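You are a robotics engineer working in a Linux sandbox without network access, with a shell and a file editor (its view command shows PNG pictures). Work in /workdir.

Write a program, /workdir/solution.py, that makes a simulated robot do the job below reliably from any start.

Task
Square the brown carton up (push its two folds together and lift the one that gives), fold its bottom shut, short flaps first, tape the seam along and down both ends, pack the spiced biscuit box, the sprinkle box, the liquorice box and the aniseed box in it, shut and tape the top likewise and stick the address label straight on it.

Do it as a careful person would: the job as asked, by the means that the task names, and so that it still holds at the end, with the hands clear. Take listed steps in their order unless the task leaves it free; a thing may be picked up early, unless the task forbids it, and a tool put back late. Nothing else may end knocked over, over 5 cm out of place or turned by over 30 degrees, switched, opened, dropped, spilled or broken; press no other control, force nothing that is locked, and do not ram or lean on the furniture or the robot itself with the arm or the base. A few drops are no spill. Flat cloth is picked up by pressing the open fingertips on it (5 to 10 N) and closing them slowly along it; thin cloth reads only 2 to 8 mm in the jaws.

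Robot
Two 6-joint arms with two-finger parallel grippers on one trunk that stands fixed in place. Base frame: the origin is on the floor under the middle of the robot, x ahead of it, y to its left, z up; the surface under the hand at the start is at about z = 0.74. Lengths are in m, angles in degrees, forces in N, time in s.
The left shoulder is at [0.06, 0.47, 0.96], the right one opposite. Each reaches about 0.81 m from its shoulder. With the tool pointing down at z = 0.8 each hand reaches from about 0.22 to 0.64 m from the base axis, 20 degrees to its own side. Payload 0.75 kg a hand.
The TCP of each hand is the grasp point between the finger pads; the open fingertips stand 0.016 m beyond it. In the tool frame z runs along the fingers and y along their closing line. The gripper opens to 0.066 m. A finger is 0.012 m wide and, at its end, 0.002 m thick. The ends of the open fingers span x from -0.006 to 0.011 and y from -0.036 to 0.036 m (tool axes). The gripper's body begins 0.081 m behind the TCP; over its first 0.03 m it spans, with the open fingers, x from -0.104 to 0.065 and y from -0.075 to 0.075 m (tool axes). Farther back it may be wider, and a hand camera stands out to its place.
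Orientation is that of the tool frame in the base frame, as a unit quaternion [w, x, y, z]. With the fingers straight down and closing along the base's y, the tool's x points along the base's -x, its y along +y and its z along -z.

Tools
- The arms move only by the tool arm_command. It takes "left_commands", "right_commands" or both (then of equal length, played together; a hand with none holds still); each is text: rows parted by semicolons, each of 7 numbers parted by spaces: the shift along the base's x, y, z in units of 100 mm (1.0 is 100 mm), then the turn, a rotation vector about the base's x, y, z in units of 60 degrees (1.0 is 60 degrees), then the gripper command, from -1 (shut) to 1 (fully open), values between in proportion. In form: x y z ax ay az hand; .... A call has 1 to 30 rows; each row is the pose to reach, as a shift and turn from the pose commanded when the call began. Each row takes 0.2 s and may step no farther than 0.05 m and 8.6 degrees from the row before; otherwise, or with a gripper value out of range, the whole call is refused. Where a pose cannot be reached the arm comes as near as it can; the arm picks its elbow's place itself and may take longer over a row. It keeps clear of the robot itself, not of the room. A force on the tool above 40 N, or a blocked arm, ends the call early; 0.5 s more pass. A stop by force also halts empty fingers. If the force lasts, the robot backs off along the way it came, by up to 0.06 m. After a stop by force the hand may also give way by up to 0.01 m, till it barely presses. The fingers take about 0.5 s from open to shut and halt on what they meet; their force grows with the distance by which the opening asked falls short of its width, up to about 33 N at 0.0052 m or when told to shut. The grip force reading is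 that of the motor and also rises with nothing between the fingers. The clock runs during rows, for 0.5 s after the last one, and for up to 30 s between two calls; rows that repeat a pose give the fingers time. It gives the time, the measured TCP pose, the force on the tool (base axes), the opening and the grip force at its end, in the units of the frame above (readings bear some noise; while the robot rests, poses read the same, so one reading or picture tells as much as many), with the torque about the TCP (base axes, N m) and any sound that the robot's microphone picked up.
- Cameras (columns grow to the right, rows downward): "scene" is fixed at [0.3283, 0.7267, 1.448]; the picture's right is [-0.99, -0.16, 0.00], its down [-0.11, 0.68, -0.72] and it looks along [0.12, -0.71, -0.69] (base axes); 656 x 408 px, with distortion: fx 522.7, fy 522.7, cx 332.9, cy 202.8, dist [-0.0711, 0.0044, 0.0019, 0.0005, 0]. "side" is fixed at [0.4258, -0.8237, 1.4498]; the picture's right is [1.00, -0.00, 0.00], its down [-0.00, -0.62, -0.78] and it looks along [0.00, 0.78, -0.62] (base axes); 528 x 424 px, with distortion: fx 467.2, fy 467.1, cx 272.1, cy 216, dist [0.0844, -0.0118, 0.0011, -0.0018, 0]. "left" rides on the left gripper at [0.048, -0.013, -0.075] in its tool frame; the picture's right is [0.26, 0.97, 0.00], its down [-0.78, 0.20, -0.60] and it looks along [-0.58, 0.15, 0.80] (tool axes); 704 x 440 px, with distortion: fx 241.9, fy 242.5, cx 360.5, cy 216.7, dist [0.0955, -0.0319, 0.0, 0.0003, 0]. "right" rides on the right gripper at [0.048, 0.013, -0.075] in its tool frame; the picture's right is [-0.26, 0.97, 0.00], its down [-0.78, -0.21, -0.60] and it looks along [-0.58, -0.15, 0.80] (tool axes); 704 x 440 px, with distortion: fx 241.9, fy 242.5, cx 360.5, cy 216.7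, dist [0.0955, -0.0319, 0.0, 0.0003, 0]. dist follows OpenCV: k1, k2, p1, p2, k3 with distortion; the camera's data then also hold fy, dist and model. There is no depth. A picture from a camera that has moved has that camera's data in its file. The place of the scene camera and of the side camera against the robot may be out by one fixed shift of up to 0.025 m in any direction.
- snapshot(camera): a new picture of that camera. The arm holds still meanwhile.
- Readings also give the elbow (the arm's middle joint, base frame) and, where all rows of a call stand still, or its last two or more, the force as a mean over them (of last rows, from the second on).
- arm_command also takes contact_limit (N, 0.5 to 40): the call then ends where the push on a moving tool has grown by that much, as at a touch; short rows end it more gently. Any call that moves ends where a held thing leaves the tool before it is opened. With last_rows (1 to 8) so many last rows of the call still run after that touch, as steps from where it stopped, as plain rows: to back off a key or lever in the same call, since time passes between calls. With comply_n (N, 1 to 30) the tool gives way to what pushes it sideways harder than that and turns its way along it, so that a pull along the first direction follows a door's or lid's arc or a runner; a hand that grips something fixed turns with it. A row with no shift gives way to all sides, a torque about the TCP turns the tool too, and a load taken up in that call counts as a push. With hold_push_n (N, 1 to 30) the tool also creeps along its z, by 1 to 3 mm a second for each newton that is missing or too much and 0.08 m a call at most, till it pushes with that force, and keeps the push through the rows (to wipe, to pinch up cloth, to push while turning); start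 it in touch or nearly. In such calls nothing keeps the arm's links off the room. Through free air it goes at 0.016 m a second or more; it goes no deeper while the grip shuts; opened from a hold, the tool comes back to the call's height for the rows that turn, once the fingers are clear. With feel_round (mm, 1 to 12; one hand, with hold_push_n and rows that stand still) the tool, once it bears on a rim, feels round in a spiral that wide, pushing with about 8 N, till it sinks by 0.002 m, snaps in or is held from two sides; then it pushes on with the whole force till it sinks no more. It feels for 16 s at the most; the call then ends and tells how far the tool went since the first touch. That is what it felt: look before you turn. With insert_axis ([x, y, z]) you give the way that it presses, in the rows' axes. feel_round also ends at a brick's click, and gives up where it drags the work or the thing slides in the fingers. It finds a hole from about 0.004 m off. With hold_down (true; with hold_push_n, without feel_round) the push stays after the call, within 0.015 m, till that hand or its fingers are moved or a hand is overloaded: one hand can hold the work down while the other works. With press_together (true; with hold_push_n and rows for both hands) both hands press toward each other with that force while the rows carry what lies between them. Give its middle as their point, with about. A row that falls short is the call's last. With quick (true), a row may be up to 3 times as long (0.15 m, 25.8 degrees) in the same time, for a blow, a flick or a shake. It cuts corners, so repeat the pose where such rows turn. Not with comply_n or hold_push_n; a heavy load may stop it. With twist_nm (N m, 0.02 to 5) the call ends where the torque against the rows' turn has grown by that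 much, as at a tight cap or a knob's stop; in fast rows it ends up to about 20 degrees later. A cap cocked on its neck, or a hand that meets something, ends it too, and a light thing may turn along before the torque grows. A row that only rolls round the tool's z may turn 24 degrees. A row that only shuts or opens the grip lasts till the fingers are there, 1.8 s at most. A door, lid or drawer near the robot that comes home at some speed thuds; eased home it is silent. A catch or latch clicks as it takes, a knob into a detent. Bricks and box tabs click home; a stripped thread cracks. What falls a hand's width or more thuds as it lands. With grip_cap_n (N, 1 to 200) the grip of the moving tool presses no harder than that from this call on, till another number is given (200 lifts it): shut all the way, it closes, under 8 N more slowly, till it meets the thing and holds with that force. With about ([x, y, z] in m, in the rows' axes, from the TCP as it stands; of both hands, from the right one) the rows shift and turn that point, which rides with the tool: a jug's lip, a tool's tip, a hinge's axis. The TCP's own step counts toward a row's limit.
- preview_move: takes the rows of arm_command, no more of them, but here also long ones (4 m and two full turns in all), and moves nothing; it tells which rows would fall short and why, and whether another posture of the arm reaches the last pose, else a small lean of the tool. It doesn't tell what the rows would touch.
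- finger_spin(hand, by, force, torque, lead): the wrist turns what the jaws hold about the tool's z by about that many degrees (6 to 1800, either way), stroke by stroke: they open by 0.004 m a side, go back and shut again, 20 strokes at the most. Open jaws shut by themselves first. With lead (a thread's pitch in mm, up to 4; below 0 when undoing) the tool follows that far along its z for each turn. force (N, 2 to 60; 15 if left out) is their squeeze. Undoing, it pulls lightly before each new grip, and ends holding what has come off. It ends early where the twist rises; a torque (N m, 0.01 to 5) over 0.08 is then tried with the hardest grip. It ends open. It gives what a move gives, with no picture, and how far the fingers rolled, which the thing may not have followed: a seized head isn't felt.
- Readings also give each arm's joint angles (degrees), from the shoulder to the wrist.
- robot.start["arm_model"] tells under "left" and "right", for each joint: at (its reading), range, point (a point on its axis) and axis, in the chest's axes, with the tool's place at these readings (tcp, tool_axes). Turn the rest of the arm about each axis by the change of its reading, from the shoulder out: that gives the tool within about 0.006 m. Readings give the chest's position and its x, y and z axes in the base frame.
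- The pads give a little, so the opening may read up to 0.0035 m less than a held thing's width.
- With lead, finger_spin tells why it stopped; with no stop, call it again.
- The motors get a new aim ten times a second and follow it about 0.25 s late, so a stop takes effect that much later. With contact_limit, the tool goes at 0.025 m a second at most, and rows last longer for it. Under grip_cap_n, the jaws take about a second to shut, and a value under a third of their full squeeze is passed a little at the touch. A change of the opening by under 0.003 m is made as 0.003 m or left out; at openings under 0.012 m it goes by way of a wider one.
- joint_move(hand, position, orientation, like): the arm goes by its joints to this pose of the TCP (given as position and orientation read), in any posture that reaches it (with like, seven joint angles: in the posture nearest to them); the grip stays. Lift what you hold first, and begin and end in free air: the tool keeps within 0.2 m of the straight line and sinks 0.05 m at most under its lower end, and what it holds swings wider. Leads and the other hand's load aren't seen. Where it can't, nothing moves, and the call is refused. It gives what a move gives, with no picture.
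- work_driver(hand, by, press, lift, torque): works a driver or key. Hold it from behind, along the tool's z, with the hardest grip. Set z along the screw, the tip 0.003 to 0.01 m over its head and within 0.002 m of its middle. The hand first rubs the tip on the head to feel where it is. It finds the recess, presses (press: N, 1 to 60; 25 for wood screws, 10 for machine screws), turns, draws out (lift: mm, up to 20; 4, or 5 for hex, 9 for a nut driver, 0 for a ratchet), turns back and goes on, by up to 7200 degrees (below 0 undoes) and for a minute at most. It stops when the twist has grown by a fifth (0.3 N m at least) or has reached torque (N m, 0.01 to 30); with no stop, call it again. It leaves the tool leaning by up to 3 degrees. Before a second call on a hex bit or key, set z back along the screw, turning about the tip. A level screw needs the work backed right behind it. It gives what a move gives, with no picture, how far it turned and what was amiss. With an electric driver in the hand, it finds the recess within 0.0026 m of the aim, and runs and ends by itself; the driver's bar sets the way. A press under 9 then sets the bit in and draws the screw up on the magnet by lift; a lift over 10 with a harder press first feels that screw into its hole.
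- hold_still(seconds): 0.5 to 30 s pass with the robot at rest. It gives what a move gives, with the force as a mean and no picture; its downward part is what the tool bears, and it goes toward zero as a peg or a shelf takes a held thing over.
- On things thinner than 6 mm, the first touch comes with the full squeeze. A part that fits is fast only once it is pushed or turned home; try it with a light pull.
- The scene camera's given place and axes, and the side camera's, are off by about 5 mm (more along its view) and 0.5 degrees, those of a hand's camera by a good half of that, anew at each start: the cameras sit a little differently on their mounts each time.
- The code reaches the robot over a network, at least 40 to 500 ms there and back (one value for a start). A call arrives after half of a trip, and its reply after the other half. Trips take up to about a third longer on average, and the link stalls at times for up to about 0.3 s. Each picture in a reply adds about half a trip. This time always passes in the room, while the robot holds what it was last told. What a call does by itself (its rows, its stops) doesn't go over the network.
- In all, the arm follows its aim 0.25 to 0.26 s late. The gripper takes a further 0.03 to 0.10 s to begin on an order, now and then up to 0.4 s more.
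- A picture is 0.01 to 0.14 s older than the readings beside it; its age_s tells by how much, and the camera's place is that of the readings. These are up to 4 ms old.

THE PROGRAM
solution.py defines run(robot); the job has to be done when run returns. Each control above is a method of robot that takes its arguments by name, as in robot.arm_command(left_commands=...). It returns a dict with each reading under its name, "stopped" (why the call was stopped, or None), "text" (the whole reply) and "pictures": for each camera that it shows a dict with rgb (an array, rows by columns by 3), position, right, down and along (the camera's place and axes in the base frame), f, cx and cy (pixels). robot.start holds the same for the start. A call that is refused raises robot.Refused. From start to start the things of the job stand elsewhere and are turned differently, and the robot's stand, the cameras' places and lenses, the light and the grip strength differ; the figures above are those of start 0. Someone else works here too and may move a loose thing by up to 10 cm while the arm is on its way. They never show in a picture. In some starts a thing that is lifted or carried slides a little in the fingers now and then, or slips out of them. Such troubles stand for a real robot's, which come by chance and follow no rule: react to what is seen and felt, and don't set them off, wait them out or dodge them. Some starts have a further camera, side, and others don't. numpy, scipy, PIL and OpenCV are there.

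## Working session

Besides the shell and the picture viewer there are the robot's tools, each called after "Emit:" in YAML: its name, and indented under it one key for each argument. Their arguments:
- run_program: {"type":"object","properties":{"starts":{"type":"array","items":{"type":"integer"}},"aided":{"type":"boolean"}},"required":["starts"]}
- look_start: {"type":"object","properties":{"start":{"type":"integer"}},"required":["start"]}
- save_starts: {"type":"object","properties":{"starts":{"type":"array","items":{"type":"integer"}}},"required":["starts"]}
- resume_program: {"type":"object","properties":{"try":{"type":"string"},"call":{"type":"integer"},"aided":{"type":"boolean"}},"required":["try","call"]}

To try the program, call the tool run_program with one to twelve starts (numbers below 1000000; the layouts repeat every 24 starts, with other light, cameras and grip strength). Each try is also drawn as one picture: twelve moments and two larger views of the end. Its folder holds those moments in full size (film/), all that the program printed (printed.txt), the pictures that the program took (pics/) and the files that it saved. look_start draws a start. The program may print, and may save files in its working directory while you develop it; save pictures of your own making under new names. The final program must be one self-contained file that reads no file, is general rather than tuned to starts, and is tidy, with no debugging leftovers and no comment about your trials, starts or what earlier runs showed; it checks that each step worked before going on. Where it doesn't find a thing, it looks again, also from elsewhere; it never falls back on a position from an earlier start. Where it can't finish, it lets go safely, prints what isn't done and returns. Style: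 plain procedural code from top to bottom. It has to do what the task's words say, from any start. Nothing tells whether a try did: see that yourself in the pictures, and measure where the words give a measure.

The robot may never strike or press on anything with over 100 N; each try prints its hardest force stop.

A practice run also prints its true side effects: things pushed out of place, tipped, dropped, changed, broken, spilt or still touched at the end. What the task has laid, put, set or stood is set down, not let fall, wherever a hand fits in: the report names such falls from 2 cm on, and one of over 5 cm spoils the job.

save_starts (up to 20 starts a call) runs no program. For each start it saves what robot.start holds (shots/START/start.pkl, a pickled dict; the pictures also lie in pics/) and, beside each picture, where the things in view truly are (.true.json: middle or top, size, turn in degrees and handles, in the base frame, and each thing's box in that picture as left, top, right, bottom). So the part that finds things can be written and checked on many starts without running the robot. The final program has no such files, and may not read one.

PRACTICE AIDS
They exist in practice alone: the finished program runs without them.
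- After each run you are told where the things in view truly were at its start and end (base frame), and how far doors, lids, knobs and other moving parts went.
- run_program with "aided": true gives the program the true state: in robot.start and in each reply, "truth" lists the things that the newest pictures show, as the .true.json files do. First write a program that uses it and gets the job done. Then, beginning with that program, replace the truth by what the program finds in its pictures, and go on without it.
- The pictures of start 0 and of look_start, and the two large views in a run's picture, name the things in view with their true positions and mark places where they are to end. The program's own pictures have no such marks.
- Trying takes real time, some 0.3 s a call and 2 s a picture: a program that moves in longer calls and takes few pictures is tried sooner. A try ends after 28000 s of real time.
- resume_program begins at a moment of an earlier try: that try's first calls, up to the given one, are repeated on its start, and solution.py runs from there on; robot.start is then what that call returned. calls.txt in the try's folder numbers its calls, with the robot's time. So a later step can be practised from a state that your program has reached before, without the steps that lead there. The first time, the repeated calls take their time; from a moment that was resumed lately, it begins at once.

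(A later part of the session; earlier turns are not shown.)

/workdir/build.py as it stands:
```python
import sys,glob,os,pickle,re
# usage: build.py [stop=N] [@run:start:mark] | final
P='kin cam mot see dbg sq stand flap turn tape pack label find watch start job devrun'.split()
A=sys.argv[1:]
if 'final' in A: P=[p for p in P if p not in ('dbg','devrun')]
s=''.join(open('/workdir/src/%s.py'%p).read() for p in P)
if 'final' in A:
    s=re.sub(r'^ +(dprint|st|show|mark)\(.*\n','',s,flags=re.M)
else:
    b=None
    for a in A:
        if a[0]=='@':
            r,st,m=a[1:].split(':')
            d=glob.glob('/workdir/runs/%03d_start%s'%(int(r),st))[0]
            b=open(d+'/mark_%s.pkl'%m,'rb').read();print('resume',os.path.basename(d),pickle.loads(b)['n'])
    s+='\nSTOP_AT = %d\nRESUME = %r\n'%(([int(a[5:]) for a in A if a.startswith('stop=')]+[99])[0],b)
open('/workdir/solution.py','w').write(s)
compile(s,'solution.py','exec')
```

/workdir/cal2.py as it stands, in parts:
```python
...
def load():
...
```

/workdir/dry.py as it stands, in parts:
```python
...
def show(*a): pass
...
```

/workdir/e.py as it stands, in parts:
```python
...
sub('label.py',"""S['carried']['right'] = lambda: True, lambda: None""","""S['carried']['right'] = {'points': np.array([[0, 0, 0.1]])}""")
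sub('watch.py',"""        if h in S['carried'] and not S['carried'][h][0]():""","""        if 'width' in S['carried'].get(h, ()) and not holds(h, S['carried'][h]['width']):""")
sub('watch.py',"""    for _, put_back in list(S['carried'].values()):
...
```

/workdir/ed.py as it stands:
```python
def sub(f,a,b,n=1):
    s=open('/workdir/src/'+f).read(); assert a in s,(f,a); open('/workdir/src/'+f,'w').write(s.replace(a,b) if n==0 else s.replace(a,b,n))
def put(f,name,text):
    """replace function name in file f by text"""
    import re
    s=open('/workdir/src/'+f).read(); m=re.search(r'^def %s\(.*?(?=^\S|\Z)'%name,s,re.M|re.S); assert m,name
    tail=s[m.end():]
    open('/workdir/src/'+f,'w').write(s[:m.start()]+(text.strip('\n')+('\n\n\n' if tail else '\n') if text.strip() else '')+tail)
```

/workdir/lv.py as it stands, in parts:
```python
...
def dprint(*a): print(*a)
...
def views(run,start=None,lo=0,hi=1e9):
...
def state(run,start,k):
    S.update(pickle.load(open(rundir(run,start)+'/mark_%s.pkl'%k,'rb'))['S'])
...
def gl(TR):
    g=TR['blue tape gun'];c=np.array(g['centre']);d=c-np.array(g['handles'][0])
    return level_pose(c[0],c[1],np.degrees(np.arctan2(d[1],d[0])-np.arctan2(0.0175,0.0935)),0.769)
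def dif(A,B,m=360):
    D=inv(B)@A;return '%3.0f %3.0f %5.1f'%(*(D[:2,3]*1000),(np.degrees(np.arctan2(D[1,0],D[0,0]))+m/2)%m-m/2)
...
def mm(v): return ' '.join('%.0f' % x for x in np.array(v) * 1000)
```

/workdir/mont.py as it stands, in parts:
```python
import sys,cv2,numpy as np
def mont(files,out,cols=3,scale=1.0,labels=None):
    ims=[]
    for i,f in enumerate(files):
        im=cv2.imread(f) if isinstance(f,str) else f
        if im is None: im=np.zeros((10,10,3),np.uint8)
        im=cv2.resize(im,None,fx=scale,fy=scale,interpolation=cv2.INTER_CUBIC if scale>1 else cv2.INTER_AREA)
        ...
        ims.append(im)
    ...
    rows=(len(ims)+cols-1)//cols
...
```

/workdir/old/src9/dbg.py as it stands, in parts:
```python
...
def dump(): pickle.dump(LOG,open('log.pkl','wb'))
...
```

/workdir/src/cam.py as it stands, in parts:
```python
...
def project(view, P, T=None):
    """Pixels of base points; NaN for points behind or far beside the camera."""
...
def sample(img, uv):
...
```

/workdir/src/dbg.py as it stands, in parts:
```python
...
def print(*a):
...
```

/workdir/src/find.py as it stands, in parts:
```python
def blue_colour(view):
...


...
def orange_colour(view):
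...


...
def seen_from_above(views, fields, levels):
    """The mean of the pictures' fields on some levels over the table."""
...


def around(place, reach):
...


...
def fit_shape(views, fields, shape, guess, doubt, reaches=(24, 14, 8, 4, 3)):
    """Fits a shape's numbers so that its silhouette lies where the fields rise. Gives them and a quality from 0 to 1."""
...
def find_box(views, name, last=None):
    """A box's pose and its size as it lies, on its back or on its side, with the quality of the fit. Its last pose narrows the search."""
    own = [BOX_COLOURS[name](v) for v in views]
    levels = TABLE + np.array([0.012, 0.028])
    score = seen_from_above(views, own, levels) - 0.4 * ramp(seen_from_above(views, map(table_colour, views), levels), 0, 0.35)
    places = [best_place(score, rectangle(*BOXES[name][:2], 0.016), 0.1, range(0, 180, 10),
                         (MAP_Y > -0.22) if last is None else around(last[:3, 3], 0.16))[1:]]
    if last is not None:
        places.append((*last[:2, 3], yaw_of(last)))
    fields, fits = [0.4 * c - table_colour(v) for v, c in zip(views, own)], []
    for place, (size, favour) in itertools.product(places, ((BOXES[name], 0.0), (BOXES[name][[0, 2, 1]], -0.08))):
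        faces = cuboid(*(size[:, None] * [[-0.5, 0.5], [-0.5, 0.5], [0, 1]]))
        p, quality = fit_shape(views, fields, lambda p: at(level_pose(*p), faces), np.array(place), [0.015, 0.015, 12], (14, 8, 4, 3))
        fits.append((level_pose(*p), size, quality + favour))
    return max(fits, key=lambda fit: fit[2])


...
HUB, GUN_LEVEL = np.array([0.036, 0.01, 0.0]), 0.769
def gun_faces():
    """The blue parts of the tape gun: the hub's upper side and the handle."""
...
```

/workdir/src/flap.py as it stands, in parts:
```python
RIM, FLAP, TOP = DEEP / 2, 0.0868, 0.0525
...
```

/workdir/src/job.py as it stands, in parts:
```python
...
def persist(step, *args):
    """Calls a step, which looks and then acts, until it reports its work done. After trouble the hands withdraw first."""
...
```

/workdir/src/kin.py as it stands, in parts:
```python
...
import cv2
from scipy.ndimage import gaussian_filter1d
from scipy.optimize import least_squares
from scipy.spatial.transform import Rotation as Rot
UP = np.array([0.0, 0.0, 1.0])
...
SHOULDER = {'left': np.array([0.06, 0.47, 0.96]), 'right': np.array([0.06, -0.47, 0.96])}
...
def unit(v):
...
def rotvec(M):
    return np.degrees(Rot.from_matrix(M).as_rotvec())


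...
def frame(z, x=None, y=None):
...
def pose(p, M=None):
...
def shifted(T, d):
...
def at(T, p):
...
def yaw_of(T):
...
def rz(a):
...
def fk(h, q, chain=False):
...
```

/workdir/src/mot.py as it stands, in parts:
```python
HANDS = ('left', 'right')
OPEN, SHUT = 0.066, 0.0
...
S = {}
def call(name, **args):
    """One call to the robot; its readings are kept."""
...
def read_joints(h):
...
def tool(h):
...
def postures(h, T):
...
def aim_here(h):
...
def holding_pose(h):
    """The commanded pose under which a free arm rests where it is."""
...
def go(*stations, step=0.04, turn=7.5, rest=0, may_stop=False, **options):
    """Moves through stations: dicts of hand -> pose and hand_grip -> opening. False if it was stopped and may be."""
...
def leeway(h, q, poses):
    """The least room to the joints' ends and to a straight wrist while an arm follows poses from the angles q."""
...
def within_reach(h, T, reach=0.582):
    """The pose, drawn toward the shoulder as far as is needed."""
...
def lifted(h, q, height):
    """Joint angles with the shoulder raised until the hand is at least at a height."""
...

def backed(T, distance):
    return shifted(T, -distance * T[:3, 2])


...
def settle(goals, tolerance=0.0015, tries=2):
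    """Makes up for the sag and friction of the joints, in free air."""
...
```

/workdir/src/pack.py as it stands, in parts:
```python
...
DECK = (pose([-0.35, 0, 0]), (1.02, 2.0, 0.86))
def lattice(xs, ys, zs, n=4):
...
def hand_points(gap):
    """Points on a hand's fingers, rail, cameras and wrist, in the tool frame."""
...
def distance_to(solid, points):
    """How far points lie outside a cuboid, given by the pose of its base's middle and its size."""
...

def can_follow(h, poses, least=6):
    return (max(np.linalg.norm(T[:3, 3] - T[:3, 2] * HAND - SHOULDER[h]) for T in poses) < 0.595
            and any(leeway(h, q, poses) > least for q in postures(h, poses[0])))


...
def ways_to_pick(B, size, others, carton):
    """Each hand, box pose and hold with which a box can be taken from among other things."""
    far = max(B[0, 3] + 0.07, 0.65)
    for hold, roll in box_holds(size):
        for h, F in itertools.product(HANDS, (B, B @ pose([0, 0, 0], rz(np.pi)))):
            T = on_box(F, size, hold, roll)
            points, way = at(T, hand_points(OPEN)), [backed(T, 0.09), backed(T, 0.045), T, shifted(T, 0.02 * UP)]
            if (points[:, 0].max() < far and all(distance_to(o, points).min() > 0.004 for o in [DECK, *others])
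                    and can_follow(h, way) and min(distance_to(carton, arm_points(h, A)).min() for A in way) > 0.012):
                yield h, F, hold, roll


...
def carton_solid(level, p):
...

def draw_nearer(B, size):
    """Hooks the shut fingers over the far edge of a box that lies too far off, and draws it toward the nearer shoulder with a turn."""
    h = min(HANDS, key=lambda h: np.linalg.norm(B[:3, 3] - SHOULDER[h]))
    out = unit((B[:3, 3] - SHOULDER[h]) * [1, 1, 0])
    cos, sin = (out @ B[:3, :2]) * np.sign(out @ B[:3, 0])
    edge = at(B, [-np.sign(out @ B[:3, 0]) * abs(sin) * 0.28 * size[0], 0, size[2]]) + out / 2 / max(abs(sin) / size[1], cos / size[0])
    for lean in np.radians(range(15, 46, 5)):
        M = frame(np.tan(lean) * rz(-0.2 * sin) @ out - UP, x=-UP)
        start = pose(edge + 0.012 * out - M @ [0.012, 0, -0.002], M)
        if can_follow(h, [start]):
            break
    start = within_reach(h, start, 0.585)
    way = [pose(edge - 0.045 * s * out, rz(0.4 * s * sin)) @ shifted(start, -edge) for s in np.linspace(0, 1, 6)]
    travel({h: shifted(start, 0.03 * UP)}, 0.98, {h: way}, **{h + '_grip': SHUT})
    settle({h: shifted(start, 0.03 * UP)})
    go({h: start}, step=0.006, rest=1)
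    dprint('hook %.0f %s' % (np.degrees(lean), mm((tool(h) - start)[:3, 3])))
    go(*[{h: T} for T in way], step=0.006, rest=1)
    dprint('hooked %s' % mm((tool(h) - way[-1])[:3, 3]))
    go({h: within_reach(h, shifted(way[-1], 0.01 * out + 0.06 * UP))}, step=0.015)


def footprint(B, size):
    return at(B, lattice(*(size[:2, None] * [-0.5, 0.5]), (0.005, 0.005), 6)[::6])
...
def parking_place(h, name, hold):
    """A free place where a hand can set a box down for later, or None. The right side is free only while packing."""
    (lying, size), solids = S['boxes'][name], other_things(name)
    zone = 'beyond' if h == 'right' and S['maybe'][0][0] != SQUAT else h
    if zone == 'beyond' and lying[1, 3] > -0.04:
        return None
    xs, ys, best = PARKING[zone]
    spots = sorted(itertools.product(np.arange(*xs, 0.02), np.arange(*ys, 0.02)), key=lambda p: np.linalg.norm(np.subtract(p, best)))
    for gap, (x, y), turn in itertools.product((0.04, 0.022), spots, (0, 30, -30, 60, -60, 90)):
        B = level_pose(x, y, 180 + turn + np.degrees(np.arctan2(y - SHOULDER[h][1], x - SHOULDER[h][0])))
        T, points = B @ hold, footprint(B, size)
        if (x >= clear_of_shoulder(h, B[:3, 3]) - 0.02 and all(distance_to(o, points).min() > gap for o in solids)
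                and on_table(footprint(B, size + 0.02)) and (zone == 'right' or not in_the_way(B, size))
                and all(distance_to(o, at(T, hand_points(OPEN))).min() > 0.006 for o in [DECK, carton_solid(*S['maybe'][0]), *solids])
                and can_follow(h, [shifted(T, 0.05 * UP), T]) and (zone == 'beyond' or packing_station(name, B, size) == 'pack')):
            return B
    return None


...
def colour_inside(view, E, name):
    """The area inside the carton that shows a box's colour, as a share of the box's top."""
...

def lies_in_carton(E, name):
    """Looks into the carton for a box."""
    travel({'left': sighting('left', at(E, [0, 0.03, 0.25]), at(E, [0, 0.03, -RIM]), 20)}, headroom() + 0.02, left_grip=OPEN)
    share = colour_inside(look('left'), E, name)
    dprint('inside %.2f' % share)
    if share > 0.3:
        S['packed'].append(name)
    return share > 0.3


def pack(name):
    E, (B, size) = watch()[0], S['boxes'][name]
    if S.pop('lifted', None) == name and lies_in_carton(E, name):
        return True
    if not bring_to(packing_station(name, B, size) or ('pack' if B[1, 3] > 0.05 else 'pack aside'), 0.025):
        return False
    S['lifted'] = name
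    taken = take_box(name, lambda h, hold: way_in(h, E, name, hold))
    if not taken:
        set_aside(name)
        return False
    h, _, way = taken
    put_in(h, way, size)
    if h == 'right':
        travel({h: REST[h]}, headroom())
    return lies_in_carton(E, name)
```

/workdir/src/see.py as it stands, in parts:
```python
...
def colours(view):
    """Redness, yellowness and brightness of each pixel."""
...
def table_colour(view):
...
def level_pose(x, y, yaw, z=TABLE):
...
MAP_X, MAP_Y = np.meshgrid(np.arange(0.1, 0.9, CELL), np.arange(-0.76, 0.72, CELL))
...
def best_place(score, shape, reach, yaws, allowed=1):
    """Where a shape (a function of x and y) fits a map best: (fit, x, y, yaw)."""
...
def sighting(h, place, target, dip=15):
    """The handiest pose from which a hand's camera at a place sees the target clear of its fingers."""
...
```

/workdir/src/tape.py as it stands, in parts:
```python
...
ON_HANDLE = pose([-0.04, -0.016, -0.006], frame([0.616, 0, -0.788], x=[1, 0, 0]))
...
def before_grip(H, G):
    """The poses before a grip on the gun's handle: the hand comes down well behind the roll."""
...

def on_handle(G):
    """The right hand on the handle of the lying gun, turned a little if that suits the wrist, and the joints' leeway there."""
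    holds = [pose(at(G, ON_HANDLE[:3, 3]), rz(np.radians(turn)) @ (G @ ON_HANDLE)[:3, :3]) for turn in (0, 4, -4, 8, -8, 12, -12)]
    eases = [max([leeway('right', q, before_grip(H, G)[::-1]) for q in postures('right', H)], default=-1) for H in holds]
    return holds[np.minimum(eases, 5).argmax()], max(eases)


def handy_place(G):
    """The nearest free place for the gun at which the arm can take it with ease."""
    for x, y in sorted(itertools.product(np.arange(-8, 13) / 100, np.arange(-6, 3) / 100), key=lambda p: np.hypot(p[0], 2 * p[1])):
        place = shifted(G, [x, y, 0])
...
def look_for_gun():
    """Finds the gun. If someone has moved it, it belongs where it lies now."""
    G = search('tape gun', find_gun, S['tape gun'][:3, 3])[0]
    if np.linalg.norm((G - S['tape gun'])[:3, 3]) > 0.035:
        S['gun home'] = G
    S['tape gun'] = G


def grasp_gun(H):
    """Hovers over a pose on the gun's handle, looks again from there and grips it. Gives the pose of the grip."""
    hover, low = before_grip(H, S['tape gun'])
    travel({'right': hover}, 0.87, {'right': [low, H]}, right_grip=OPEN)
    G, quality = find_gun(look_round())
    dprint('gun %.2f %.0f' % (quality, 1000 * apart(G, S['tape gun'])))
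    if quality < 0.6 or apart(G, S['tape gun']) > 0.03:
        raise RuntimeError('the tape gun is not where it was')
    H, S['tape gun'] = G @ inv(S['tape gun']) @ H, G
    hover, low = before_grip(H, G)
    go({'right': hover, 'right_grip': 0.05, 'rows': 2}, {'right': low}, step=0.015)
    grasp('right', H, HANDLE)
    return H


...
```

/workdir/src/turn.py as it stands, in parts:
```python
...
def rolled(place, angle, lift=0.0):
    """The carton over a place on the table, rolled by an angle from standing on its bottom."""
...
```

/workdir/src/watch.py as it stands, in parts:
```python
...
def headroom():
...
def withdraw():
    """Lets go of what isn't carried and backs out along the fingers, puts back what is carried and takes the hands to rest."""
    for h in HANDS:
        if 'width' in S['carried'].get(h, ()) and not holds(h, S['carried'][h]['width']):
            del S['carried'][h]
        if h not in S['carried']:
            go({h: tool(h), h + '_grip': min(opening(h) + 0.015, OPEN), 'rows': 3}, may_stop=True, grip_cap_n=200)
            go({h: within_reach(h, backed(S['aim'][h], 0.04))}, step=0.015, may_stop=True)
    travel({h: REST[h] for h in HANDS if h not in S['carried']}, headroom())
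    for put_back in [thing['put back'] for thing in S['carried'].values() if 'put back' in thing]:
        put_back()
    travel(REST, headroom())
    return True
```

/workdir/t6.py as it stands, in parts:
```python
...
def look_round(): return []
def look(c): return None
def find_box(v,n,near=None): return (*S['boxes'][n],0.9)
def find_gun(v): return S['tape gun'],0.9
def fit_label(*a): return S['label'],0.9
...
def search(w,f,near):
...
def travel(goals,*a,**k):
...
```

View /workdir/v/a.png

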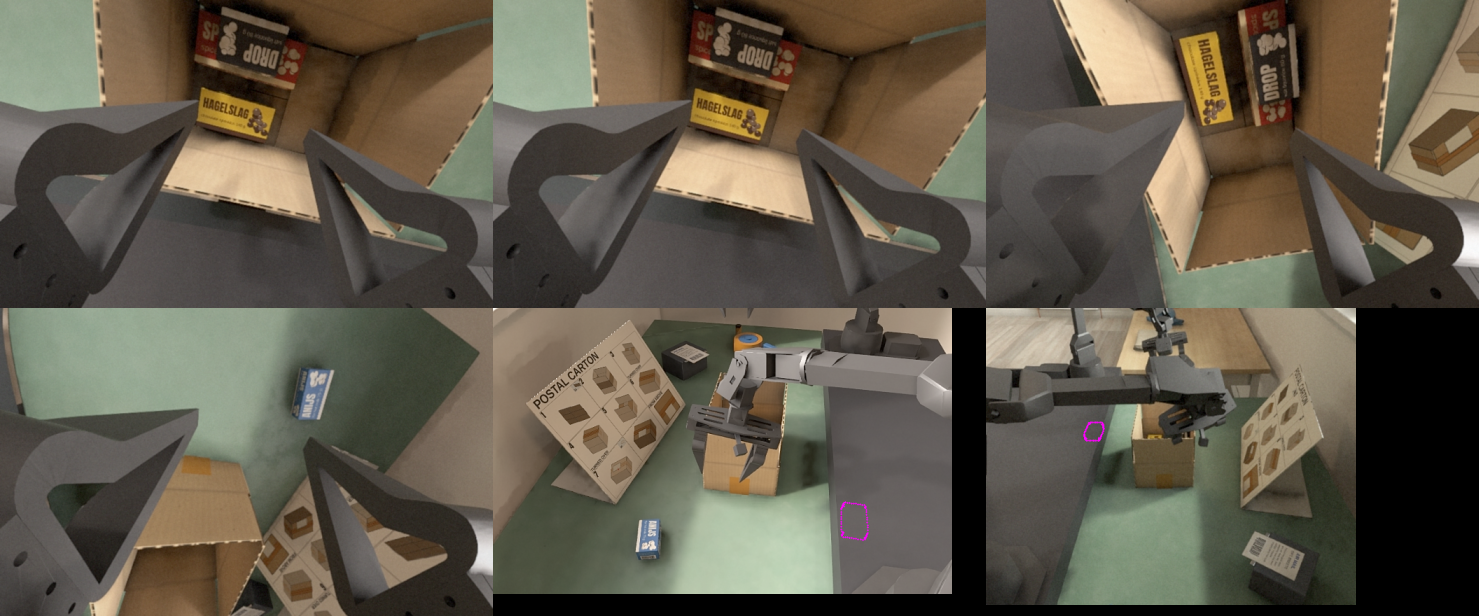

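```bash
cd /workdir; cat > t17.py <<'E'
from lv import *
import re
D=[]
for d in sorted(glob.glob('runs/11[2-9]_start*')+glob.glob('runs/12*_start*')):
    if not os.path.exists(d+'/views.pkl') or not os.path.exists(d+'/log.txt'): continue
    ns=[int(l.split()[0]) for l in open(d+'/log.txt') if ' inside ' in l]
    if not ns: continue
    run,st_=int(d[5:8]),int(d.split('start')[1])
    try: V=[v for v in views(run,st_,min(ns),max(ns)) if v['n'] in ns and v['camera']=='left']
    except Exception as e: print(d,e);continue
    for v in V:
        level,p=v['maybe'][0];E=level_pose(*p[:3],level)
        t=v['TR'].get('liquorice box');ins=bool(t and np.linalg.norm(np.array(t['centre'][:2])-p[:2])<0.1)
        uv=project(v,at(E,lattice((-0.075,0.075),(-0.11,0.11),(0.07-RIM,0.07-RIM),60)[::60]))[None]
        r,y,b=colours(v)
        D.append((d[5:],v['n'],v['tag'][9:14],ins,*[sample(f,uv).reshape(60,60) for f in (r,y,b,v['clear'])]))
pickle.dump(D,open('v/ins.pkl','wb'));print(len(D))
E
python3 t17.py; cat > t18.py <<'E'
import pickle,numpy as np,cv2
D=pickle.load(open('v/ins.pkl','rb'))
def F(r,y,b):
    m=np.median
    w=r+y
    return {'old':(y<0.55*m(y))&(r<m(r))&(b<m(b)),
     'a':(y<0.7*m(y))&(r<0.8*m(r))&(b<m(b)),
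     'b':(w<0.65*m(w))&(b<m(b)),
     'c':(w<0.7*m(w))&(b<1.0*m(b))&(y<0.75*m(y)),
     'd':(w<0.7*m(w)),
     'e':cv2.morphologyEx((w<0.7*m(w)).astype(np.uint8),cv2.MORPH_OPEN,np.ones((5,7),np.uint8)),
     'f':cv2.morphologyEx((w<0.78*m(w)).astype(np.uint8),cv2.MORPH_OPEN,np.ones((7,9),np.uint8))}
R={}
for d,n,tag,ins,r,y,b,c in D:
    if tag=='anise' or (tag=='spice' and not r.max()>0.6): continue
    for k,f in F(r,y,b).items(): R.setdefault((k,ins),[]).append((f*c).mean()*0.15*0.22/0.075/0.05)
for k in sorted(R): print(k,len(R[k]),np.percentile(R[k],[0,10,50,90,100]).round(2))
E
python3 t18.py
```

```text
55
('a', False) 34 [0.   0.05 0.13 0.31 0.52]
('a', True) 11 [0.36 0.4  0.5  0.71 0.75]
('b', False) 34 [0.01 0.04 0.17 0.34 0.53]
('b', True) 11 [0.4  0.42 0.53 0.73 0.78]
('c', False) 34 [0.02 0.05 0.21 0.36 0.6 ]
('c', True) 11 [0.42 0.44 0.66 0.79 0.84]
('d', False) 34 [0.02 0.43 0.85 0.93 1.11]
('d', True) 11 [0.87 1.06 1.46 1.59 2.01]
('e', False) 34 [0.   0.14 0.56 0.77 0.82]
('e', True) 11 [0.6  0.66 0.91 1.27 1.65]
('f', False) 34 [0.   0.32 0.73 1.14 1.21]
('f', True) 11 [0.75 0.87 1.18 1.51 1.9 ]
('old', False) 34 [0.   0.02 0.04 0.2  0.22]
('old', True) 11 [0.29 0.3  0.41 0.61 0.62]
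```

```bash
cd /workdir; cat >> t18.py <<'E'
print()
last=None
for d,n,tag,ins,r,y,b,c in D:
    if tag in('sprin','liquo'):
        if d!=last: print('\n',d,end=' ');last=d
        f=F(r,y,b);print('%s%.2f/%.2f'%('*' if ins else '',*[(f[k]*c).mean()*8.8 for k in('old','c')]),end=' ')
E
python3 t18.py | tail -12
```

```text
('old', False) 34 [0.   0.02 0.04 0.2  0.22]
('old', True) 11 [0.29 0.3  0.41 0.61 0.62]


 118_start2 0.13/0.34 *0.61/0.79 
 118_start7 0.17/0.36 0.19/0.35 0.21/0.36 0.19/0.35 0.21/0.36 0.18/0.36 *0.61/0.75 
 121_start0 0.22/0.34 *0.30/0.59 *0.32/0.66 *0.29/0.59 *0.31/0.66 
 121_start11 0.12/0.21 *0.37/0.42 
 121_start15 0.07/0.42 0.22/0.60 0.17/0.60 *0.58/0.84 
 121_start18 0.02/0.21 *0.49/0.67 
 121_start20 0.02/0.15 *0.41/0.44 
 121_start9 0.15/0.25 *0.62/0.71 
```

```bash
cd /workdir; python3 - <<'E'
from ed import *
sub('find.py',"""                         (MAP_Y > -0.22) if last is None else around(last[:3, 3], 0.16))[1:]]""",
"""                         (MAP_X > 0.22) & ((MAP_Y > -0.22) if last is None else around(last[:3, 3], 0.16)))[1:]]""")
put('find.py','find_gun','''def find_gun(views, last=None):
    """The lying gun's pose, with the quality of the fit. Its last pose narrows the search."""
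    def seen(x, y):
        r, off = np.hypot(x - HUB[0], y - HUB[1]), np.maximum(np.abs(x + 0.089) - 0.064, np.abs(y + 0.016) - 0.012)
        return np.where((r < 0.037) | (off < 0), 1.0, -0.5 * ((r < 0.055) | (off < 0.015)))

    fields = [blue_colour(v) - table_colour(v) - orange_colour(v) * (v['camera'] == 'right') for v in views]
    score = seen_from_above(views, [blue_colour(v) for v in views], [GUN_LEVEL + 0.02])
    places = [best_place(score, seen, 0.18, range(-180, 180, 6), (MAP_Y < -0.1) if last is None else around(last[:3, 3], 0.16))[1:]]
    if last is not None:
        places.append((*last[:2, 3], yaw_of(last)))
    p, quality = max((fit_shape(views, fields, lambda p: at(level_pose(*p, GUN_LEVEL), gun_faces()), np.array(place), [0.015, 0.015, 8], (14, 8, 4, 3))
                      for place in places), key=lambda fit: fit[1])
    return level_pose(*p, GUN_LEVEL), quality
''')
sub('tape.py',"G, quality = find_gun(look_round())","G, quality = find_gun(look_round(), S['tape gun'])")
sub('tape.py',"G = search('tape gun', find_gun, S['tape gun'][:3, 3])[0]","G = search('tape gun', lambda views: find_gun(views, S['tape gun']), S['tape gun'][:3, 3])[0]")
put('tape.py','on_handle','''def on_handle(G):
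    """The right hand on the handle of the lying gun, turned a little if that suits the arm, and its ease there in degrees or millimetres."""
    def ease(H):
        low = before_grip(H, G)[::-1]
        return min(max([leeway('right', q, low) for q in postures('right', H)], default=-1), 1000 * deck_room('right', low[0]) - 2)

    holds = [pose(at(G, ON_HANDLE[:3, 3]), rz(np.radians(turn)) @ (G @ ON_HANDLE)[:3, :3]) for turn in (0, 4, -4, 8, -8, 12, -12)]
    eases = [ease(H) for H in holds]
    return holds[np.minimum(eases, 5).argmax()], max(eases)
''')
sub('pack.py','''def can_follow(h, poses''','''def deck_room(h, T):
    """How far an open hand is from the robot's deck, as the motors reckon it."""
    return min([distance_to(DECK, at(fk(h, q - S['offset'][h][:6]), hand_points(OPEN))).min() for q in postures(h, T)[:1]] or [0])


def can_follow(h, poses''')
sub('pack.py',"""all(distance_to(o, points).min() > 0.004 for o in [DECK, *others])
                    and can_follow""","""all(distance_to(o, points).min() > 0.004 for o in others) and deck_room(h, T) > 0.004
                    and can_follow""")
sub('pack.py',"""for o in [DECK, carton_solid(*S['maybe'][0]), *solids])
                and can_follow(h, [shifted(T, 0.05 * UP), T]) and""","""for o in [carton_solid(*S['maybe'][0]), *solids])
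                and deck_room(h, T) > 0.006 and can_follow(h, [shifted(T, 0.05 * UP), T])
                and""")
put('pack.py','draw_nearer','''def draw_nearer(B, size):
    """Hooks the shut fingers over the far side of a box that lies too far off, and draws its nearer end round toward the shoulder."""
    h = min(HANDS, key=lambda h: np.linalg.norm(B[:3, 3] - SHOULDER[h]))
    out = unit((B[:3, 3] - SHOULDER[h]) * [1, 1, 0])
    signs = np.where(out @ B[:3, :2] > 0, 1, -1)
    edge = at(B, [-signs[0] * (size[0] / 2 - 0.014), signs[1] * size[1] / 2, size[2]])
    pull, turn = -unit(signs[1] * B[:3, 1] + 0.6 * out), 0.2 * signs[0] * signs[1]
    for lean in np.radians(range(15, 46, 5)):
        M = frame(np.tan(lean) * rz(-turn) @ out - UP, x=-UP)
        start = pose(edge - 0.012 * pull - M @ [0.013, 0, -0.004], M)
        if can_follow(h, [start]):
            break
    start = within_reach(h, start, 0.585)
    way = [pose(edge + 0.05 * s * pull, rz(2 * s * turn)) @ shifted(start, -edge) for s in np.linspace(0, 1, 6)]
    way = [within_reach(h, T, 0.585) for T in way]
    travel({h: shifted(start, 0.03 * UP)}, 0.98, {h: way}, **{h + '_grip': SHUT})
    settle({h: shifted(start, 0.03 * UP)})
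    go({h: start}, step=0.006, rest=1)
    dprint('hook %.0f %s' % (np.degrees(lean), mm((tool(h) - start)[:3, 3])))
    go(*[{h: T} for T in way], step=0.006, rest=1)
    dprint('hooked %s' % mm((tool(h) - way[-1])[:3, 3]))
    go({h: within_reach(h, shifted(way[-1], 0.06 * UP - 0.01 * pull))}, step=0.015)
''')
put('pack.py','lies_in_carton','''def lies_in_carton(E, name, least):
    """Looks into the carton for a box, of whose top at least a share has to show."""
    travel({'left': sighting('left', at(E, [0, 0.03, 0.25]), at(E, [0, 0.03, -RIM]), 20)}, headroom() + 0.02, left_grip=OPEN)
    share = colour_inside(look('left'), E, name)
    dprint('inside %.2f' % share)
    if share > least:
        S['packed'].append(name)
    return share > least
''')
sub('pack.py',"== name and lies_in_carton(E, name):","== name and lies_in_carton(E, name, 0.28):")
sub('pack.py',"    return lies_in_carton(E, name)","    return lies_in_carton(E, name, 0.12)")
sub('mot.py','''def backed(T, distance):''','''def untwist(h):
    """Rolls a straight wrist back by its joints, with the hand in place, since rows can only bend it the way that it is rolled."""
    q = read_joints(h)
    if abs(q[4]) < 7 and abs(q[3]) > 30:
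        q[3:] = 0, q[4] * np.cos(np.radians(q[3])), np.clip((q[3] + q[5] + 180) % 360 - 180, -170, 170)
        S['sent'][h] = T = fk(h, q)
        x, y, z, w = Rotation.from_matrix(T[:3, :3]).as_quat()
        call('joint_move', hand=h, position=T[:3, 3].tolist(), orientation=[w, x, y, z], like=np.insert(q, 2, 0).tolist())
        aim_here(h)


def backed(T, distance):''')
sub('watch.py',"""        if h not in S['carried']:
            go({h: tool(h), h + '_grip'""","""        untwist(h)
        if h not in S['carried']:
            go({h: tool(h), h + '_grip'""")
sub('kin.py',"from scipy.ndimage import gaussian_filter1d","from scipy.ndimage import gaussian_filter1d\nfrom scipy.spatial.transform import Rotation")
s=open('t6.py').read().replace("def find_gun(v):","def find_gun(v,last=None):");open('t6.py','w').write(s)
E
sed -n 1,16p src/kin.py; grep -n "def best_place" -A16 src/see.py; cat dryall.sh; cat > t16.py <<'E'
from lv import *
state(121,11,15)
V=views(121,11,542,545);G,q=find_gun(V,S['tape gun']);print(q,dif(G,gl(V[0]['TR'])))
V=views(121,11,537,540);G,q=find_gun(V,S['tape gun']);print(q,dif(G,gl(V[0]['TR'])));G,q=find_gun(V);print(q,dif(G,gl(V[0]['TR'])))
for r,s in ((121,4),(121,9),(121,15),(121,0),(121,20),(121,11),(121,18)):
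    state(r,s,8);H,e=on_handle(S['tape gun']);print(s,e.__round__(1),deck_room('right',before_grip(H,S['tape gun'])[1]).round(3), mm((handy_place(S['tape gun'])-S['tape gun'])[:2,3]))
E
python3 t16.py
```

```text
import functools
import itertools

import numpy as np
import cv2
from scipy.ndimage import gaussian_filter1d
from scipy.spatial.transform import Rotation
from scipy.optimize import least_squares
from scipy.spatial.transform import Rotation as Rot

UP = np.array([0.0, 0.0, 1.0])
TABLE = 0.74
SHOULDER = {'left': np.array([0.06, 0.47, 0.96]), 'right': np.array([0.06, -0.47, 0.96])}
MIRROR = {'left': -1.0, 'right': 1.0}
JOINT_LO = np.array([-175.0, -104.0, 2.0, -175.0, -105.0, -175.0])
JOINT_HI = np.array([175.0, 70.0, 157.0, 175.0, 126.0, 175.0])
156:def best_place(score, shape, reach, yaws, allowed=1):
157-    """Where a shape (a function of x and y) fits a map best: (fit, x, y, yaw)."""
158-    n = int(reach / CELL)
159-    X, Y = np.meshgrid(np.arange(-n, n + 1) * CELL, np.arange(-n, n + 1) * CELL)
160-    best = (-9.0,)
161-    for yaw in yaws:
162-        c, s = np.cos(np.radians(yaw)), np.sin(np.radians(yaw))
163-        kernel = shape(c * X + s * Y, c * Y - s * X).astype(np.float32)
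164-        fit = cv2.filter2D(score, -1, kernel / np.abs(kernel).sum(), borderType=cv2.BORDER_CONSTANT) * allowed
165-        k = fit.argmax()
166-        best = max(best, (fit.flat[k], MAP_X.flat[k], MAP_Y.flat[k], yaw))
167-    return best
168-
169-
170-def rectangle(length, width, rim):
171-    def shape(x, y):
172-        outside = np.maximum(np.abs(x) - length / 2, np.abs(y) - width / 2)
(python3 t6.py q 0 1 2 3 4 5 6 7 8 9 10 11 > /tmp/a.txt 2>&1 & python3 t6.py q 12 13 14 15 16 17 18 19 20 21 22 23 > /tmp/b.txt 2>&1; wait); cat /tmp/a.txt /tmp/b.txt | grep -v '^=.*\[\]' | cut -c1-170 | head -${N:-90}
0.9566326530612245   1  -2  -0.0
0.9769736842105263   3   0   0.1
0.9769736842105263   3   0   0.1Traceback (most recent call last):
  File "/workdir/t16.py", line 6, in <module>
    state(r,s,8);H,e=on_handle(S['tape gun']);print(s,e.__round__(1),deck_room('right',before_grip(H,S['tape gun'])[1]).round(3), mm((handy_place(S['tape gun'])-S['tape gun'])[:2,3]))
                                                                     ^^^^^^^^^^^^^^^^^^^^^^^^^^^^^^^^^^^^^^^^^^^^^^^^^^^^^^^^
AttributeError: 'int' object has no attribute 'round'
```

```bash
cd /workdir; python3 - <<'E'
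from ed import *
sub('kin.py',"from scipy.spatial.transform import Rotation\n","")
sub('mot.py',"Rotation.from_matrix","Rot.from_matrix")
E
cat > t16.py <<'E'
from lv import *
for r,s in ((121,4),(121,9),(121,15),(121,0),(121,20),(121,11),(121,18),(118,2),(118,7)):
    state(r,s,9 if s!=4 else 8);H,e=on_handle(S['tape gun']);print(s,'%.1f %.0f'%(e,1000*deck_room('right',before_grip(H,S['tape gun'])[1])), mm(S['tape gun'][:2,3]),mm((handy_place(S['tape gun'])-S['tape gun'])[:2,3]),S['offset']['right'].round(1))
E
python3 t16.py; N=70 timeout 570 ./dryall.sh
```

```text
4 -2.0 0 365 -368 40 0 [-0.2  0.   0.1 -0.7  1.8 -3.4  2.   3.5  0. ]
9 13.3 10 405 -350 0 0 [ 0.4  0.3 -0.3 -1.4  0.7  0.7 -1.9  1.8  0. ]
15 9.8 11 402 -374 0 0 [-1.2 -0.4  0.5  3.3 -1.4  3.4  0.1  0.6  0.3]
0 8.7 45 414 -549 0 0 [ 1.7 -0.   0.  -4.9 -1.   2.2 -4.4 -1.1 -0.2]
20 8.0 34 424 -533 0 0 [-0.2 -0.2  0.2 -0.5 -1.  -0.2  0.4  1.8  0.1]
11 24.2 43 444 -302 0 0 [ 0.1  0.4 -0.3 -2.1  1.3 -4.8  3.2  2.4  0.1]
18 19.0 77 469 -391 0 0 [-0.8  0.4 -0.8  3.  -2.2 -1.  -4.  -2.1  0.1]
2 7.7 45 430 -505 0 0 [ 0.2  0.2 -0.4 -1.8 -0.2 -3.4 -0.5  2.2 -0.4]
7 14.5 144 536 -519 0 0 [ 0.5  0.1  0.  -2.1 -0.5  0.  -3.1  1.8 -0.2]timeout: failed to run command ‘./dryall.sh’: Permission denied
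```

```bash
cd /workdir; N=70 timeout 575 bash dryall.sh | grep -v "SWEEP.* \(1[0-9]\) (" | cut -c1-150
```

```text
= 0 ['slide 60 0', 'slide -59 12']
= 1 ['slide -3 9']
= 2 ['slide 20 0', 'aside', 'slide -21 12']
tape the bottom calls 50 rows 549 hand-hand 41 | l lim 28 q5 37 reach 40 table 172 deck 103 | r lim 2 q5 16 reach 16 table 22 deck 30 |
= 3 ['slide 11 -14']
= 4 ['slide 40 0', 'slide -42 6']
= 5 ['slide 40 10', 'slide -42 -1']
= 6 ['slide 40 10', 'slide -43 2']
he liquorice box calls 17 rows 135 hand-hand 272 | l lim 2 q5 14 reach 19 table 40 deck 113 | r lim 47 q5 79 reach 135 table 308 deck 191 |
re the carton up calls 25 rows 288 hand-hand 137 | l lim 2 q5 31 reach 12 table 3 deck 135 | r lim 13 q5 33 reach 18 table 47 deck 160 |
 the carton over calls 18 rows 222 hand-hand 128 | l lim 8 q5 43 reach 3 table 42 deck 141 | r lim 18 q5 32 reach 23 table 42 deck 101 |
= 7 ['nudge']
= 8 ['slide 70 0', 'slide -65 -11']
= 9 ['aside']
he liquorice box calls 17 rows 133 hand-hand 151 | l lim 2 q5 14 reach 18 table 40 deck 74 | r lim 47 q5 79 reach 135 table 308 deck 191 |
= 11 ['nudge']
= 12 ['slide 50 0', 'slide -50 6']
tape the bottom calls 46 rows 409 hand-hand 41 | l lim 28 q5 37 reach 40 table 172 deck 103 | r lim 3 q5 33 reach 16 table 22 deck 17 |
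= 13 ['slide 3 12']
= 14 ['nudge']
he liquorice box calls 16 rows 161 hand-hand 128 | l lim 19 q5 63 reach 26 table 88 deck 133 | r lim 2 q5 15 reach 19 table 40 deck 25 |
= 15 ['aside', 'nudge', 'slide -1 12']
re the carton up calls 21 rows 262 hand-hand 109 | l lim 22 q5 22 reach 131 table 10 deck 98 | r lim 5 q5 27 reach 3 table 50 deck 115 |
ick the label on calls 39 rows 347 hand-hand 64 | l lim 28 q5 17 reach 110 table 91 deck 75 | r lim 3 q5 2 reach 3 table 61 deck 78 |
 the aniseed box calls 17 rows 116 hand-hand 137 | l lim 2 q5 15 reach 18 table 42 deck 143 | r lim 47 q5 79 reach 135 table 308 deck 191 |
= 17 ['nudge']
ick the label on calls 37 rows 316 hand-hand 64 | l lim 27 q5 21 reach 92 table 90 deck 80 | r lim 13 q5 0 reach 4 table 61 deck 78 |
= 19 ['slide 40 10', 'aside', 'slide -41 2']
re the carton up calls 26 rows 294 hand-hand 137 | l lim 23 q5 7 reach 41 table -0 deck 47 | r lim 21 q5 28 reach 43 table 44 deck 123 |
= 21 ['slide 20 0', 'slide -21 9']
re the carton up calls 26 rows 298 hand-hand 137 | l lim 18 q5 26 reach 21 table 3 deck 122 | r lim 20 q5 18 reach 43 table 47 deck 74 |
  SWEEP ape the bottom return_gun right feeder 6 (154 11) at 39/57 [-17. -15. 139.  33.  26.  53.]
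  SWEEP tape the top return_gun right feeder 9 (153 14) at 37/57 [-17. -15. 138.  34.  29.  35.]
= 23 ['nudge', 'slide 60 -50', 'slide -56 39']
```

```bash
cd /workdir; cat > x.py <<'E'
def exp():
    for h in HANDS:
        S['sent'][h]=holding_pose(h); aim_here(h)
    S['carried']={}
    print(read_joints('right'),mm(tool('right')[:3,3]))
    untwist('right')
    print(read_joints('right'),mm(tool('right')[:3,3]),S['read']['text'][:200])
    persist(withdraw)
    print(read_joints('right'),mm(tool('right')[:3,3]))
    print(persist(bring_to,'tape top',0.02))
E
python3 xb.py x.py @121:15:15
```

```text
resume 121_start15 682
```

Emit:
resume_program:
  try: "121_start15"
  call: 709
  aided: true

```text
start 15: the program ran to its end; ended at 1233 s after 29 calls; force stops 0; side effects: none; picture: runs/122_start15/film.png
truly, at the start (base frame, m): brown carton middle [0.405, 0.013, 0.742], turned -77.0 degrees; spiced biscuit box middle [0.343, 0.317, 0.76], turned 86.0 degrees; brown carton inside top [0.362, 0.002, 0.828], turned -77.0 degrees; sprinkle box middle [0.541, 0.359, 0.76], turned -97.0 degrees; liquorice box middle [0.639, -0.077, 0.755], turned 131.0 degrees; aniseed box middle [0.596, 0.095, 0.756], turned -77.0 degrees; address label middle [0.713, -0.361, 0.815], turned -97.0 degrees; brown carton left bottom flap middle [0.309, 0.026, 0.749], turned to 0.0 degrees (shut 90.0, open 0.0); brown carton left wall middle [0.397, 0.047, 0.749], turned to 2.0 degrees (shut 90.0, open 0.0); brown carton front bottom flap middle [0.314, -0.009, 0.742], turned to 0.0 degrees (shut 90.0, open 0.0); brown carton left top flap middle [0.485, 0.067, 0.749], turned to 0.0 degrees (shut 90.0, open 0.0); brown carton front top flap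 middle [0.496, 0.034, 0.742], turned to 0.0 degrees (shut 90.0, open 0.0); brown carton back bottom flap middle [0.352, -0.174, 0.752], turned to 0.0 degrees (shut 90.0, open 0.0); brown carton back wall middle [0.444, -0.153, 0.752], turned to 178.0 degrees (shut 90.0, open 0.0); blue tape gun middle [0.396, -0.373, 0.769], turned -10.0 degrees
truly, at the end (base frame, m): brown carton middle [0.44, -0.035, 0.792], turned -44.0 degrees; liquorice box middle [0.388, -0.038, 0.802], turned -45.0 degrees; aniseed box middle [0.343, -0.119, 0.802], turned -46.0 degrees; address label middle [0.713, -0.361, 0.815], turned -97.0 degrees; blue tape gun middle [0.4, -0.373, 0.769], turned -13.0 degrees; brown carton front top flap middle [0.417, -0.06, 0.87], turned to 51.2 degrees (shut 90.0, open 0.0); brown carton right top flap middle [0.438, -0.154, 0.837], turned to 92.8 degrees (shut 90.0, open 0.0); brown carton back top flap middle [0.343, -0.141, 0.874], turned to 44.6 degrees (shut 90.0, open 0.0); brown carton right wall middle [0.469, -0.183, 0.792], turned to 88.9 degrees (shut 90.0, open 0.0); brown carton left top flap middle [0.325, -0.044, 0.841], turned to 88.2 degrees (shut 90.0, open 0.0); brown carton left wall middle [0.293, -0.015, 0.792], turned to 88.9 degrees (shut 90.0, open 0.0); brown carton back wall middle [0.322, -0.163, 0.792], turned to 91.1 degrees (shut 90.0, open 0.0); brown carton right bottom flap middle [0.438, -0.154, 0.745], turned to 89.7 degrees (shut 90.0, open 0.0); label feeder middle [0.739, -0.364, 0.777], turned -97.0 degrees; leaflet middle [0.822, 0.074, 0.873], turned -93.0 degrees
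truly, parts that move: brown carton left bottom flap turns from 90 (shut) to 0 (open) degrees: 0 at the start, 0 to 98.6 on the way, 89.7 at the end; brown carton left wall turns from 90 (shut) to 0 (open) degrees: 2 at the start, 2 to 135 on the way, 88.9 at the end; brown carton front bottom flap turns from 90 (shut) to 0 (open) degrees: 0 at the start, -2.8 to 90.3 on the way, 90 at the end; brown carton left top flap turns from 90 (shut) to 0 (open) degrees: 0 at the start, 0 to 97.6 on the way, 88.2 at the end; brown carton front top flap turns from 90 (shut) to 0 (open) degrees: 0 at the start, -4.2 to 88.9 on the way, 51.2 at the end; brown carton back bottom flap turns from 90 (shut) to 0 (open) degrees: 0 at the start, -13.8 to 90.3 on the way, 90 at the end; brown carton back wall turns from 90 (shut) to 0 (open) degrees: 178 at the start, 45 to 178 on the way, 91.1 at the end; brown carton right bottom flap turns from 90 (shut) to 0 (open) degrees: -0 at the start, -0.1 to 143.5 on the way, 89.7 at the end
```

```bash
cd /workdir; cut -c1-230 runs/122_start15/log.txt | head -24
```

```text
682 [  55.5   16.4  131.4  140.4    1.2 -148.1] 296 -141 809
683 [  55.5   16.7  131.3  137.    -0.1 -144.7] 297 -145 805 time: 1189.0
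left_position: [0.4322, 0.1477, 0.8154]
left_orientation: [0.141, 0.835, 0.457, -0.271]
left_ft_force: [5.5, -2.2, -2.3]
left_ft_torque: [0.01, 0.02, -0.08]
left_grip_width: 0.066
left_fi
691 [ 28.5  -9.6 106.5   4.2  80.5 -50.5] 331 -300 1032
696   watch q0.90 squat [371 15] y10 a0 [45 52 81 84] ERR 2 2 y-0.6 | C[453 27 792] y-80 t90 w89 L88 R93 F51 B45 F[-5  0 -2][-5 -2 -1]
703   bare [0. 0. 0. 0.] | C[453 27 792] y-80 t90 w89 L88 R93 F51 B45 F[-5  2  0][-1 -1 -1]
704   caged | C[454 30 792] y-80 t90 w89 L88 R93 F51 B45 F[ 7 -3 -3][-4 -7  4]
705   MOVED since 704 liquorice box [0.41, 0.058, 0.802] [0.388, -0.038, 0.802] -81.0 -45.0
705   MOVED since 704 aniseed box [0.326, 0.019, 0.802] [0.343, -0.119, 0.802] -82.0 -46.0
705   shoved | C[440 -35 792] y-44 t90 w89 L88 R93 F51 B45 F[ 2  1 -2][-5 -3  2]
711   watch q0.88 squat [384 -97] y47 a2 [45 52 85 84] ERR -1 3 y0.3 | C[440 -35 792] y-44 t90 w89 L88 R93 F51 B45 F[-5  3 -2][-6  0 -2]
711 True
```

```bash
cd /workdir; python3 - <<'E'
from ed import *
put('mot.py','untwist','''def untwist(h):
    """Rolls a straight wrist back and bends it a little, by its joints, since rows can only bend it the way that it is rolled."""
    q = read_joints(h)
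    if abs(q[4]) < 7:
        q[3:] = 0, 12, np.clip((q[3] + q[5] + 180) % 360 - 180, -170, 170)
        q = lifted(h, q, tool(h)[2, 3] + 0.005)
        S['sent'][h] = T = fk(h, q)
        x, y, z, w = Rot.from_matrix(T[:3, :3]).as_quat()
        call('joint_move', hand=h, position=T[:3, 3].tolist(), orientation=[w, x, y, z], like=np.insert(q, 2, 0).tolist())
        aim_here(h)
''')
E
sed -i '$d' x.py; python3 xb.py x.py @121:15:15
```

```text
resume 121_start15 682
```

Emit:
resume_program:
  try: "121_start15"
  call: 709
  aided: true

```text
start 15: the program ran to its end; ended at 1199 s after 7 calls; force stops 0; side effects: none; picture: runs/123_start15/film.png
truly, at the start (base frame, m): brown carton middle [0.405, 0.013, 0.742], turned -77.0 degrees; spiced biscuit box middle [0.343, 0.317, 0.76], turned 86.0 degrees; brown carton inside top [0.362, 0.002, 0.828], turned -77.0 degrees; sprinkle box middle [0.541, 0.359, 0.76], turned -97.0 degrees; liquorice box middle [0.639, -0.077, 0.755], turned 131.0 degrees; aniseed box middle [0.596, 0.095, 0.756], turned -77.0 degrees; address label middle [0.713, -0.361, 0.815], turned -97.0 degrees; brown carton left bottom flap middle [0.309, 0.026, 0.749], turned to 0.0 degrees (shut 90.0, open 0.0); brown carton left wall middle [0.397, 0.047, 0.749], turned to 2.0 degrees (shut 90.0, open 0.0); brown carton front bottom flap middle [0.314, -0.009, 0.742], turned to 0.0 degrees (shut 90.0, open 0.0); brown carton left top flap middle [0.485, 0.067, 0.749], turned to 0.0 degrees (shut 90.0, open 0.0); brown carton front top flap middle [0.496, 0.034, 0.742], turned to 0.0 degrees (shut 90.0, open 0.0); brown carton back bottom flap middle [0.352, -0.174, 0.752], turned to 0.0 degrees (shut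 90.0, open 0.0); brown carton back wall middle [0.444, -0.153, 0.752], turned to 178.0 degrees (shut 90.0, open 0.0); blue tape gun middle [0.396, -0.373, 0.769], turned -10.0 degrees
truly, at the end (base frame, m): brown carton middle [0.453, 0.027, 0.792], turned -80.0 degrees; liquorice box middle [0.409, 0.056, 0.802], turned -81.0 degrees; aniseed box middle [0.324, 0.017, 0.802], turned -82.0 degrees; address label middle [0.713, -0.361, 0.815], turned -97.0 degrees; brown carton left top flap middle [0.354, 0.088, 0.841], turned to 88.2 degrees (shut 90.0, open 0.0); blue tape gun middle [0.4, -0.373, 0.769], turned -13.0 degrees; brown carton left wall middle [0.346, 0.131, 0.792], turned to 88.9 degrees (shut 90.0, open 0.0); brown carton right top flap middle [0.38, -0.067, 0.837], turned to 92.9 degrees (shut 90.0, open 0.0); brown carton right wall middle [0.388, -0.109, 0.792], turned to 88.9 degrees (shut 90.0, open 0.0); brown carton front top flap middle [0.419, 0.021, 0.87], turned to 51.2 degrees (shut 90.0, open 0.0); brown carton back top flap middle [0.312, -0.001, 0.874], turned to 44.7 degrees (shut 90.0, open 0.0); brown carton right bottom flap middle [0.38, -0.067, 0.745], turned to 89.7 degrees (shut 90.0, open 0.0); brown carton back wall middle [0.282, -0.006, 0.792], turned to 91.1 degrees (shut 90.0, open 0.0)
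truly, parts that move: brown carton left bottom flap turns from 90 (shut) to 0 (open) degrees: 0 at the start, 0 to 0 on the way, 0 at the end; brown carton left wall turns from 90 (shut) to 0 (open) degrees: 2 at the start, 2 to 88.9 on the way, 88.9 at the end; brown carton front bottom flap turns from 90 (shut) to 0 (open) degrees: 0 at the start, 0 to 0 on the way, 0 at the end; brown carton left top flap turns from 90 (shut) to 0 (open) degrees: 0 at the start, 0 to 88.2 on the way, 88.2 at the end; brown carton front top flap turns from 90 (shut) to 0 (open) degrees: 0 at the start, 0 to 51.2 on the way, 51.2 at the end; brown carton back bottom flap turns from 90 (shut) to 0 (open) degrees: 0 at the start, 0 to 0 on the way, 0 at the end; brown carton back wall turns from 90 (shut) to 0 (open) degrees: 178 at the start, 91.1 to 178 on the way, 91.1 at the end; brown carton right wall turns from 90 (shut) to 0 (open) degrees: 88.9 at the start, 88.9 to 88.9 on the way, 88.9 at the end
```

```bash
cd /workdir; grep -E "^68[23] \[|^6[89][0-9] [\[T]" runs/123_start15/log.txt | cut -c1-120; python3 build.py; cp -r src /tmp/src_w14; grep -c . solution.py
```

```text
682 [  55.5   16.4  131.4  140.4    1.2 -148.1] 296 -141 809
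683 [ 55.6  14.1 131.4   0.9  12.2  -8.9] 278 -160 807 time: 1189.0
689 [ 28.3  -9.9 107.    4.5  80.4 -50.8] 329 -301 1031
1810
```

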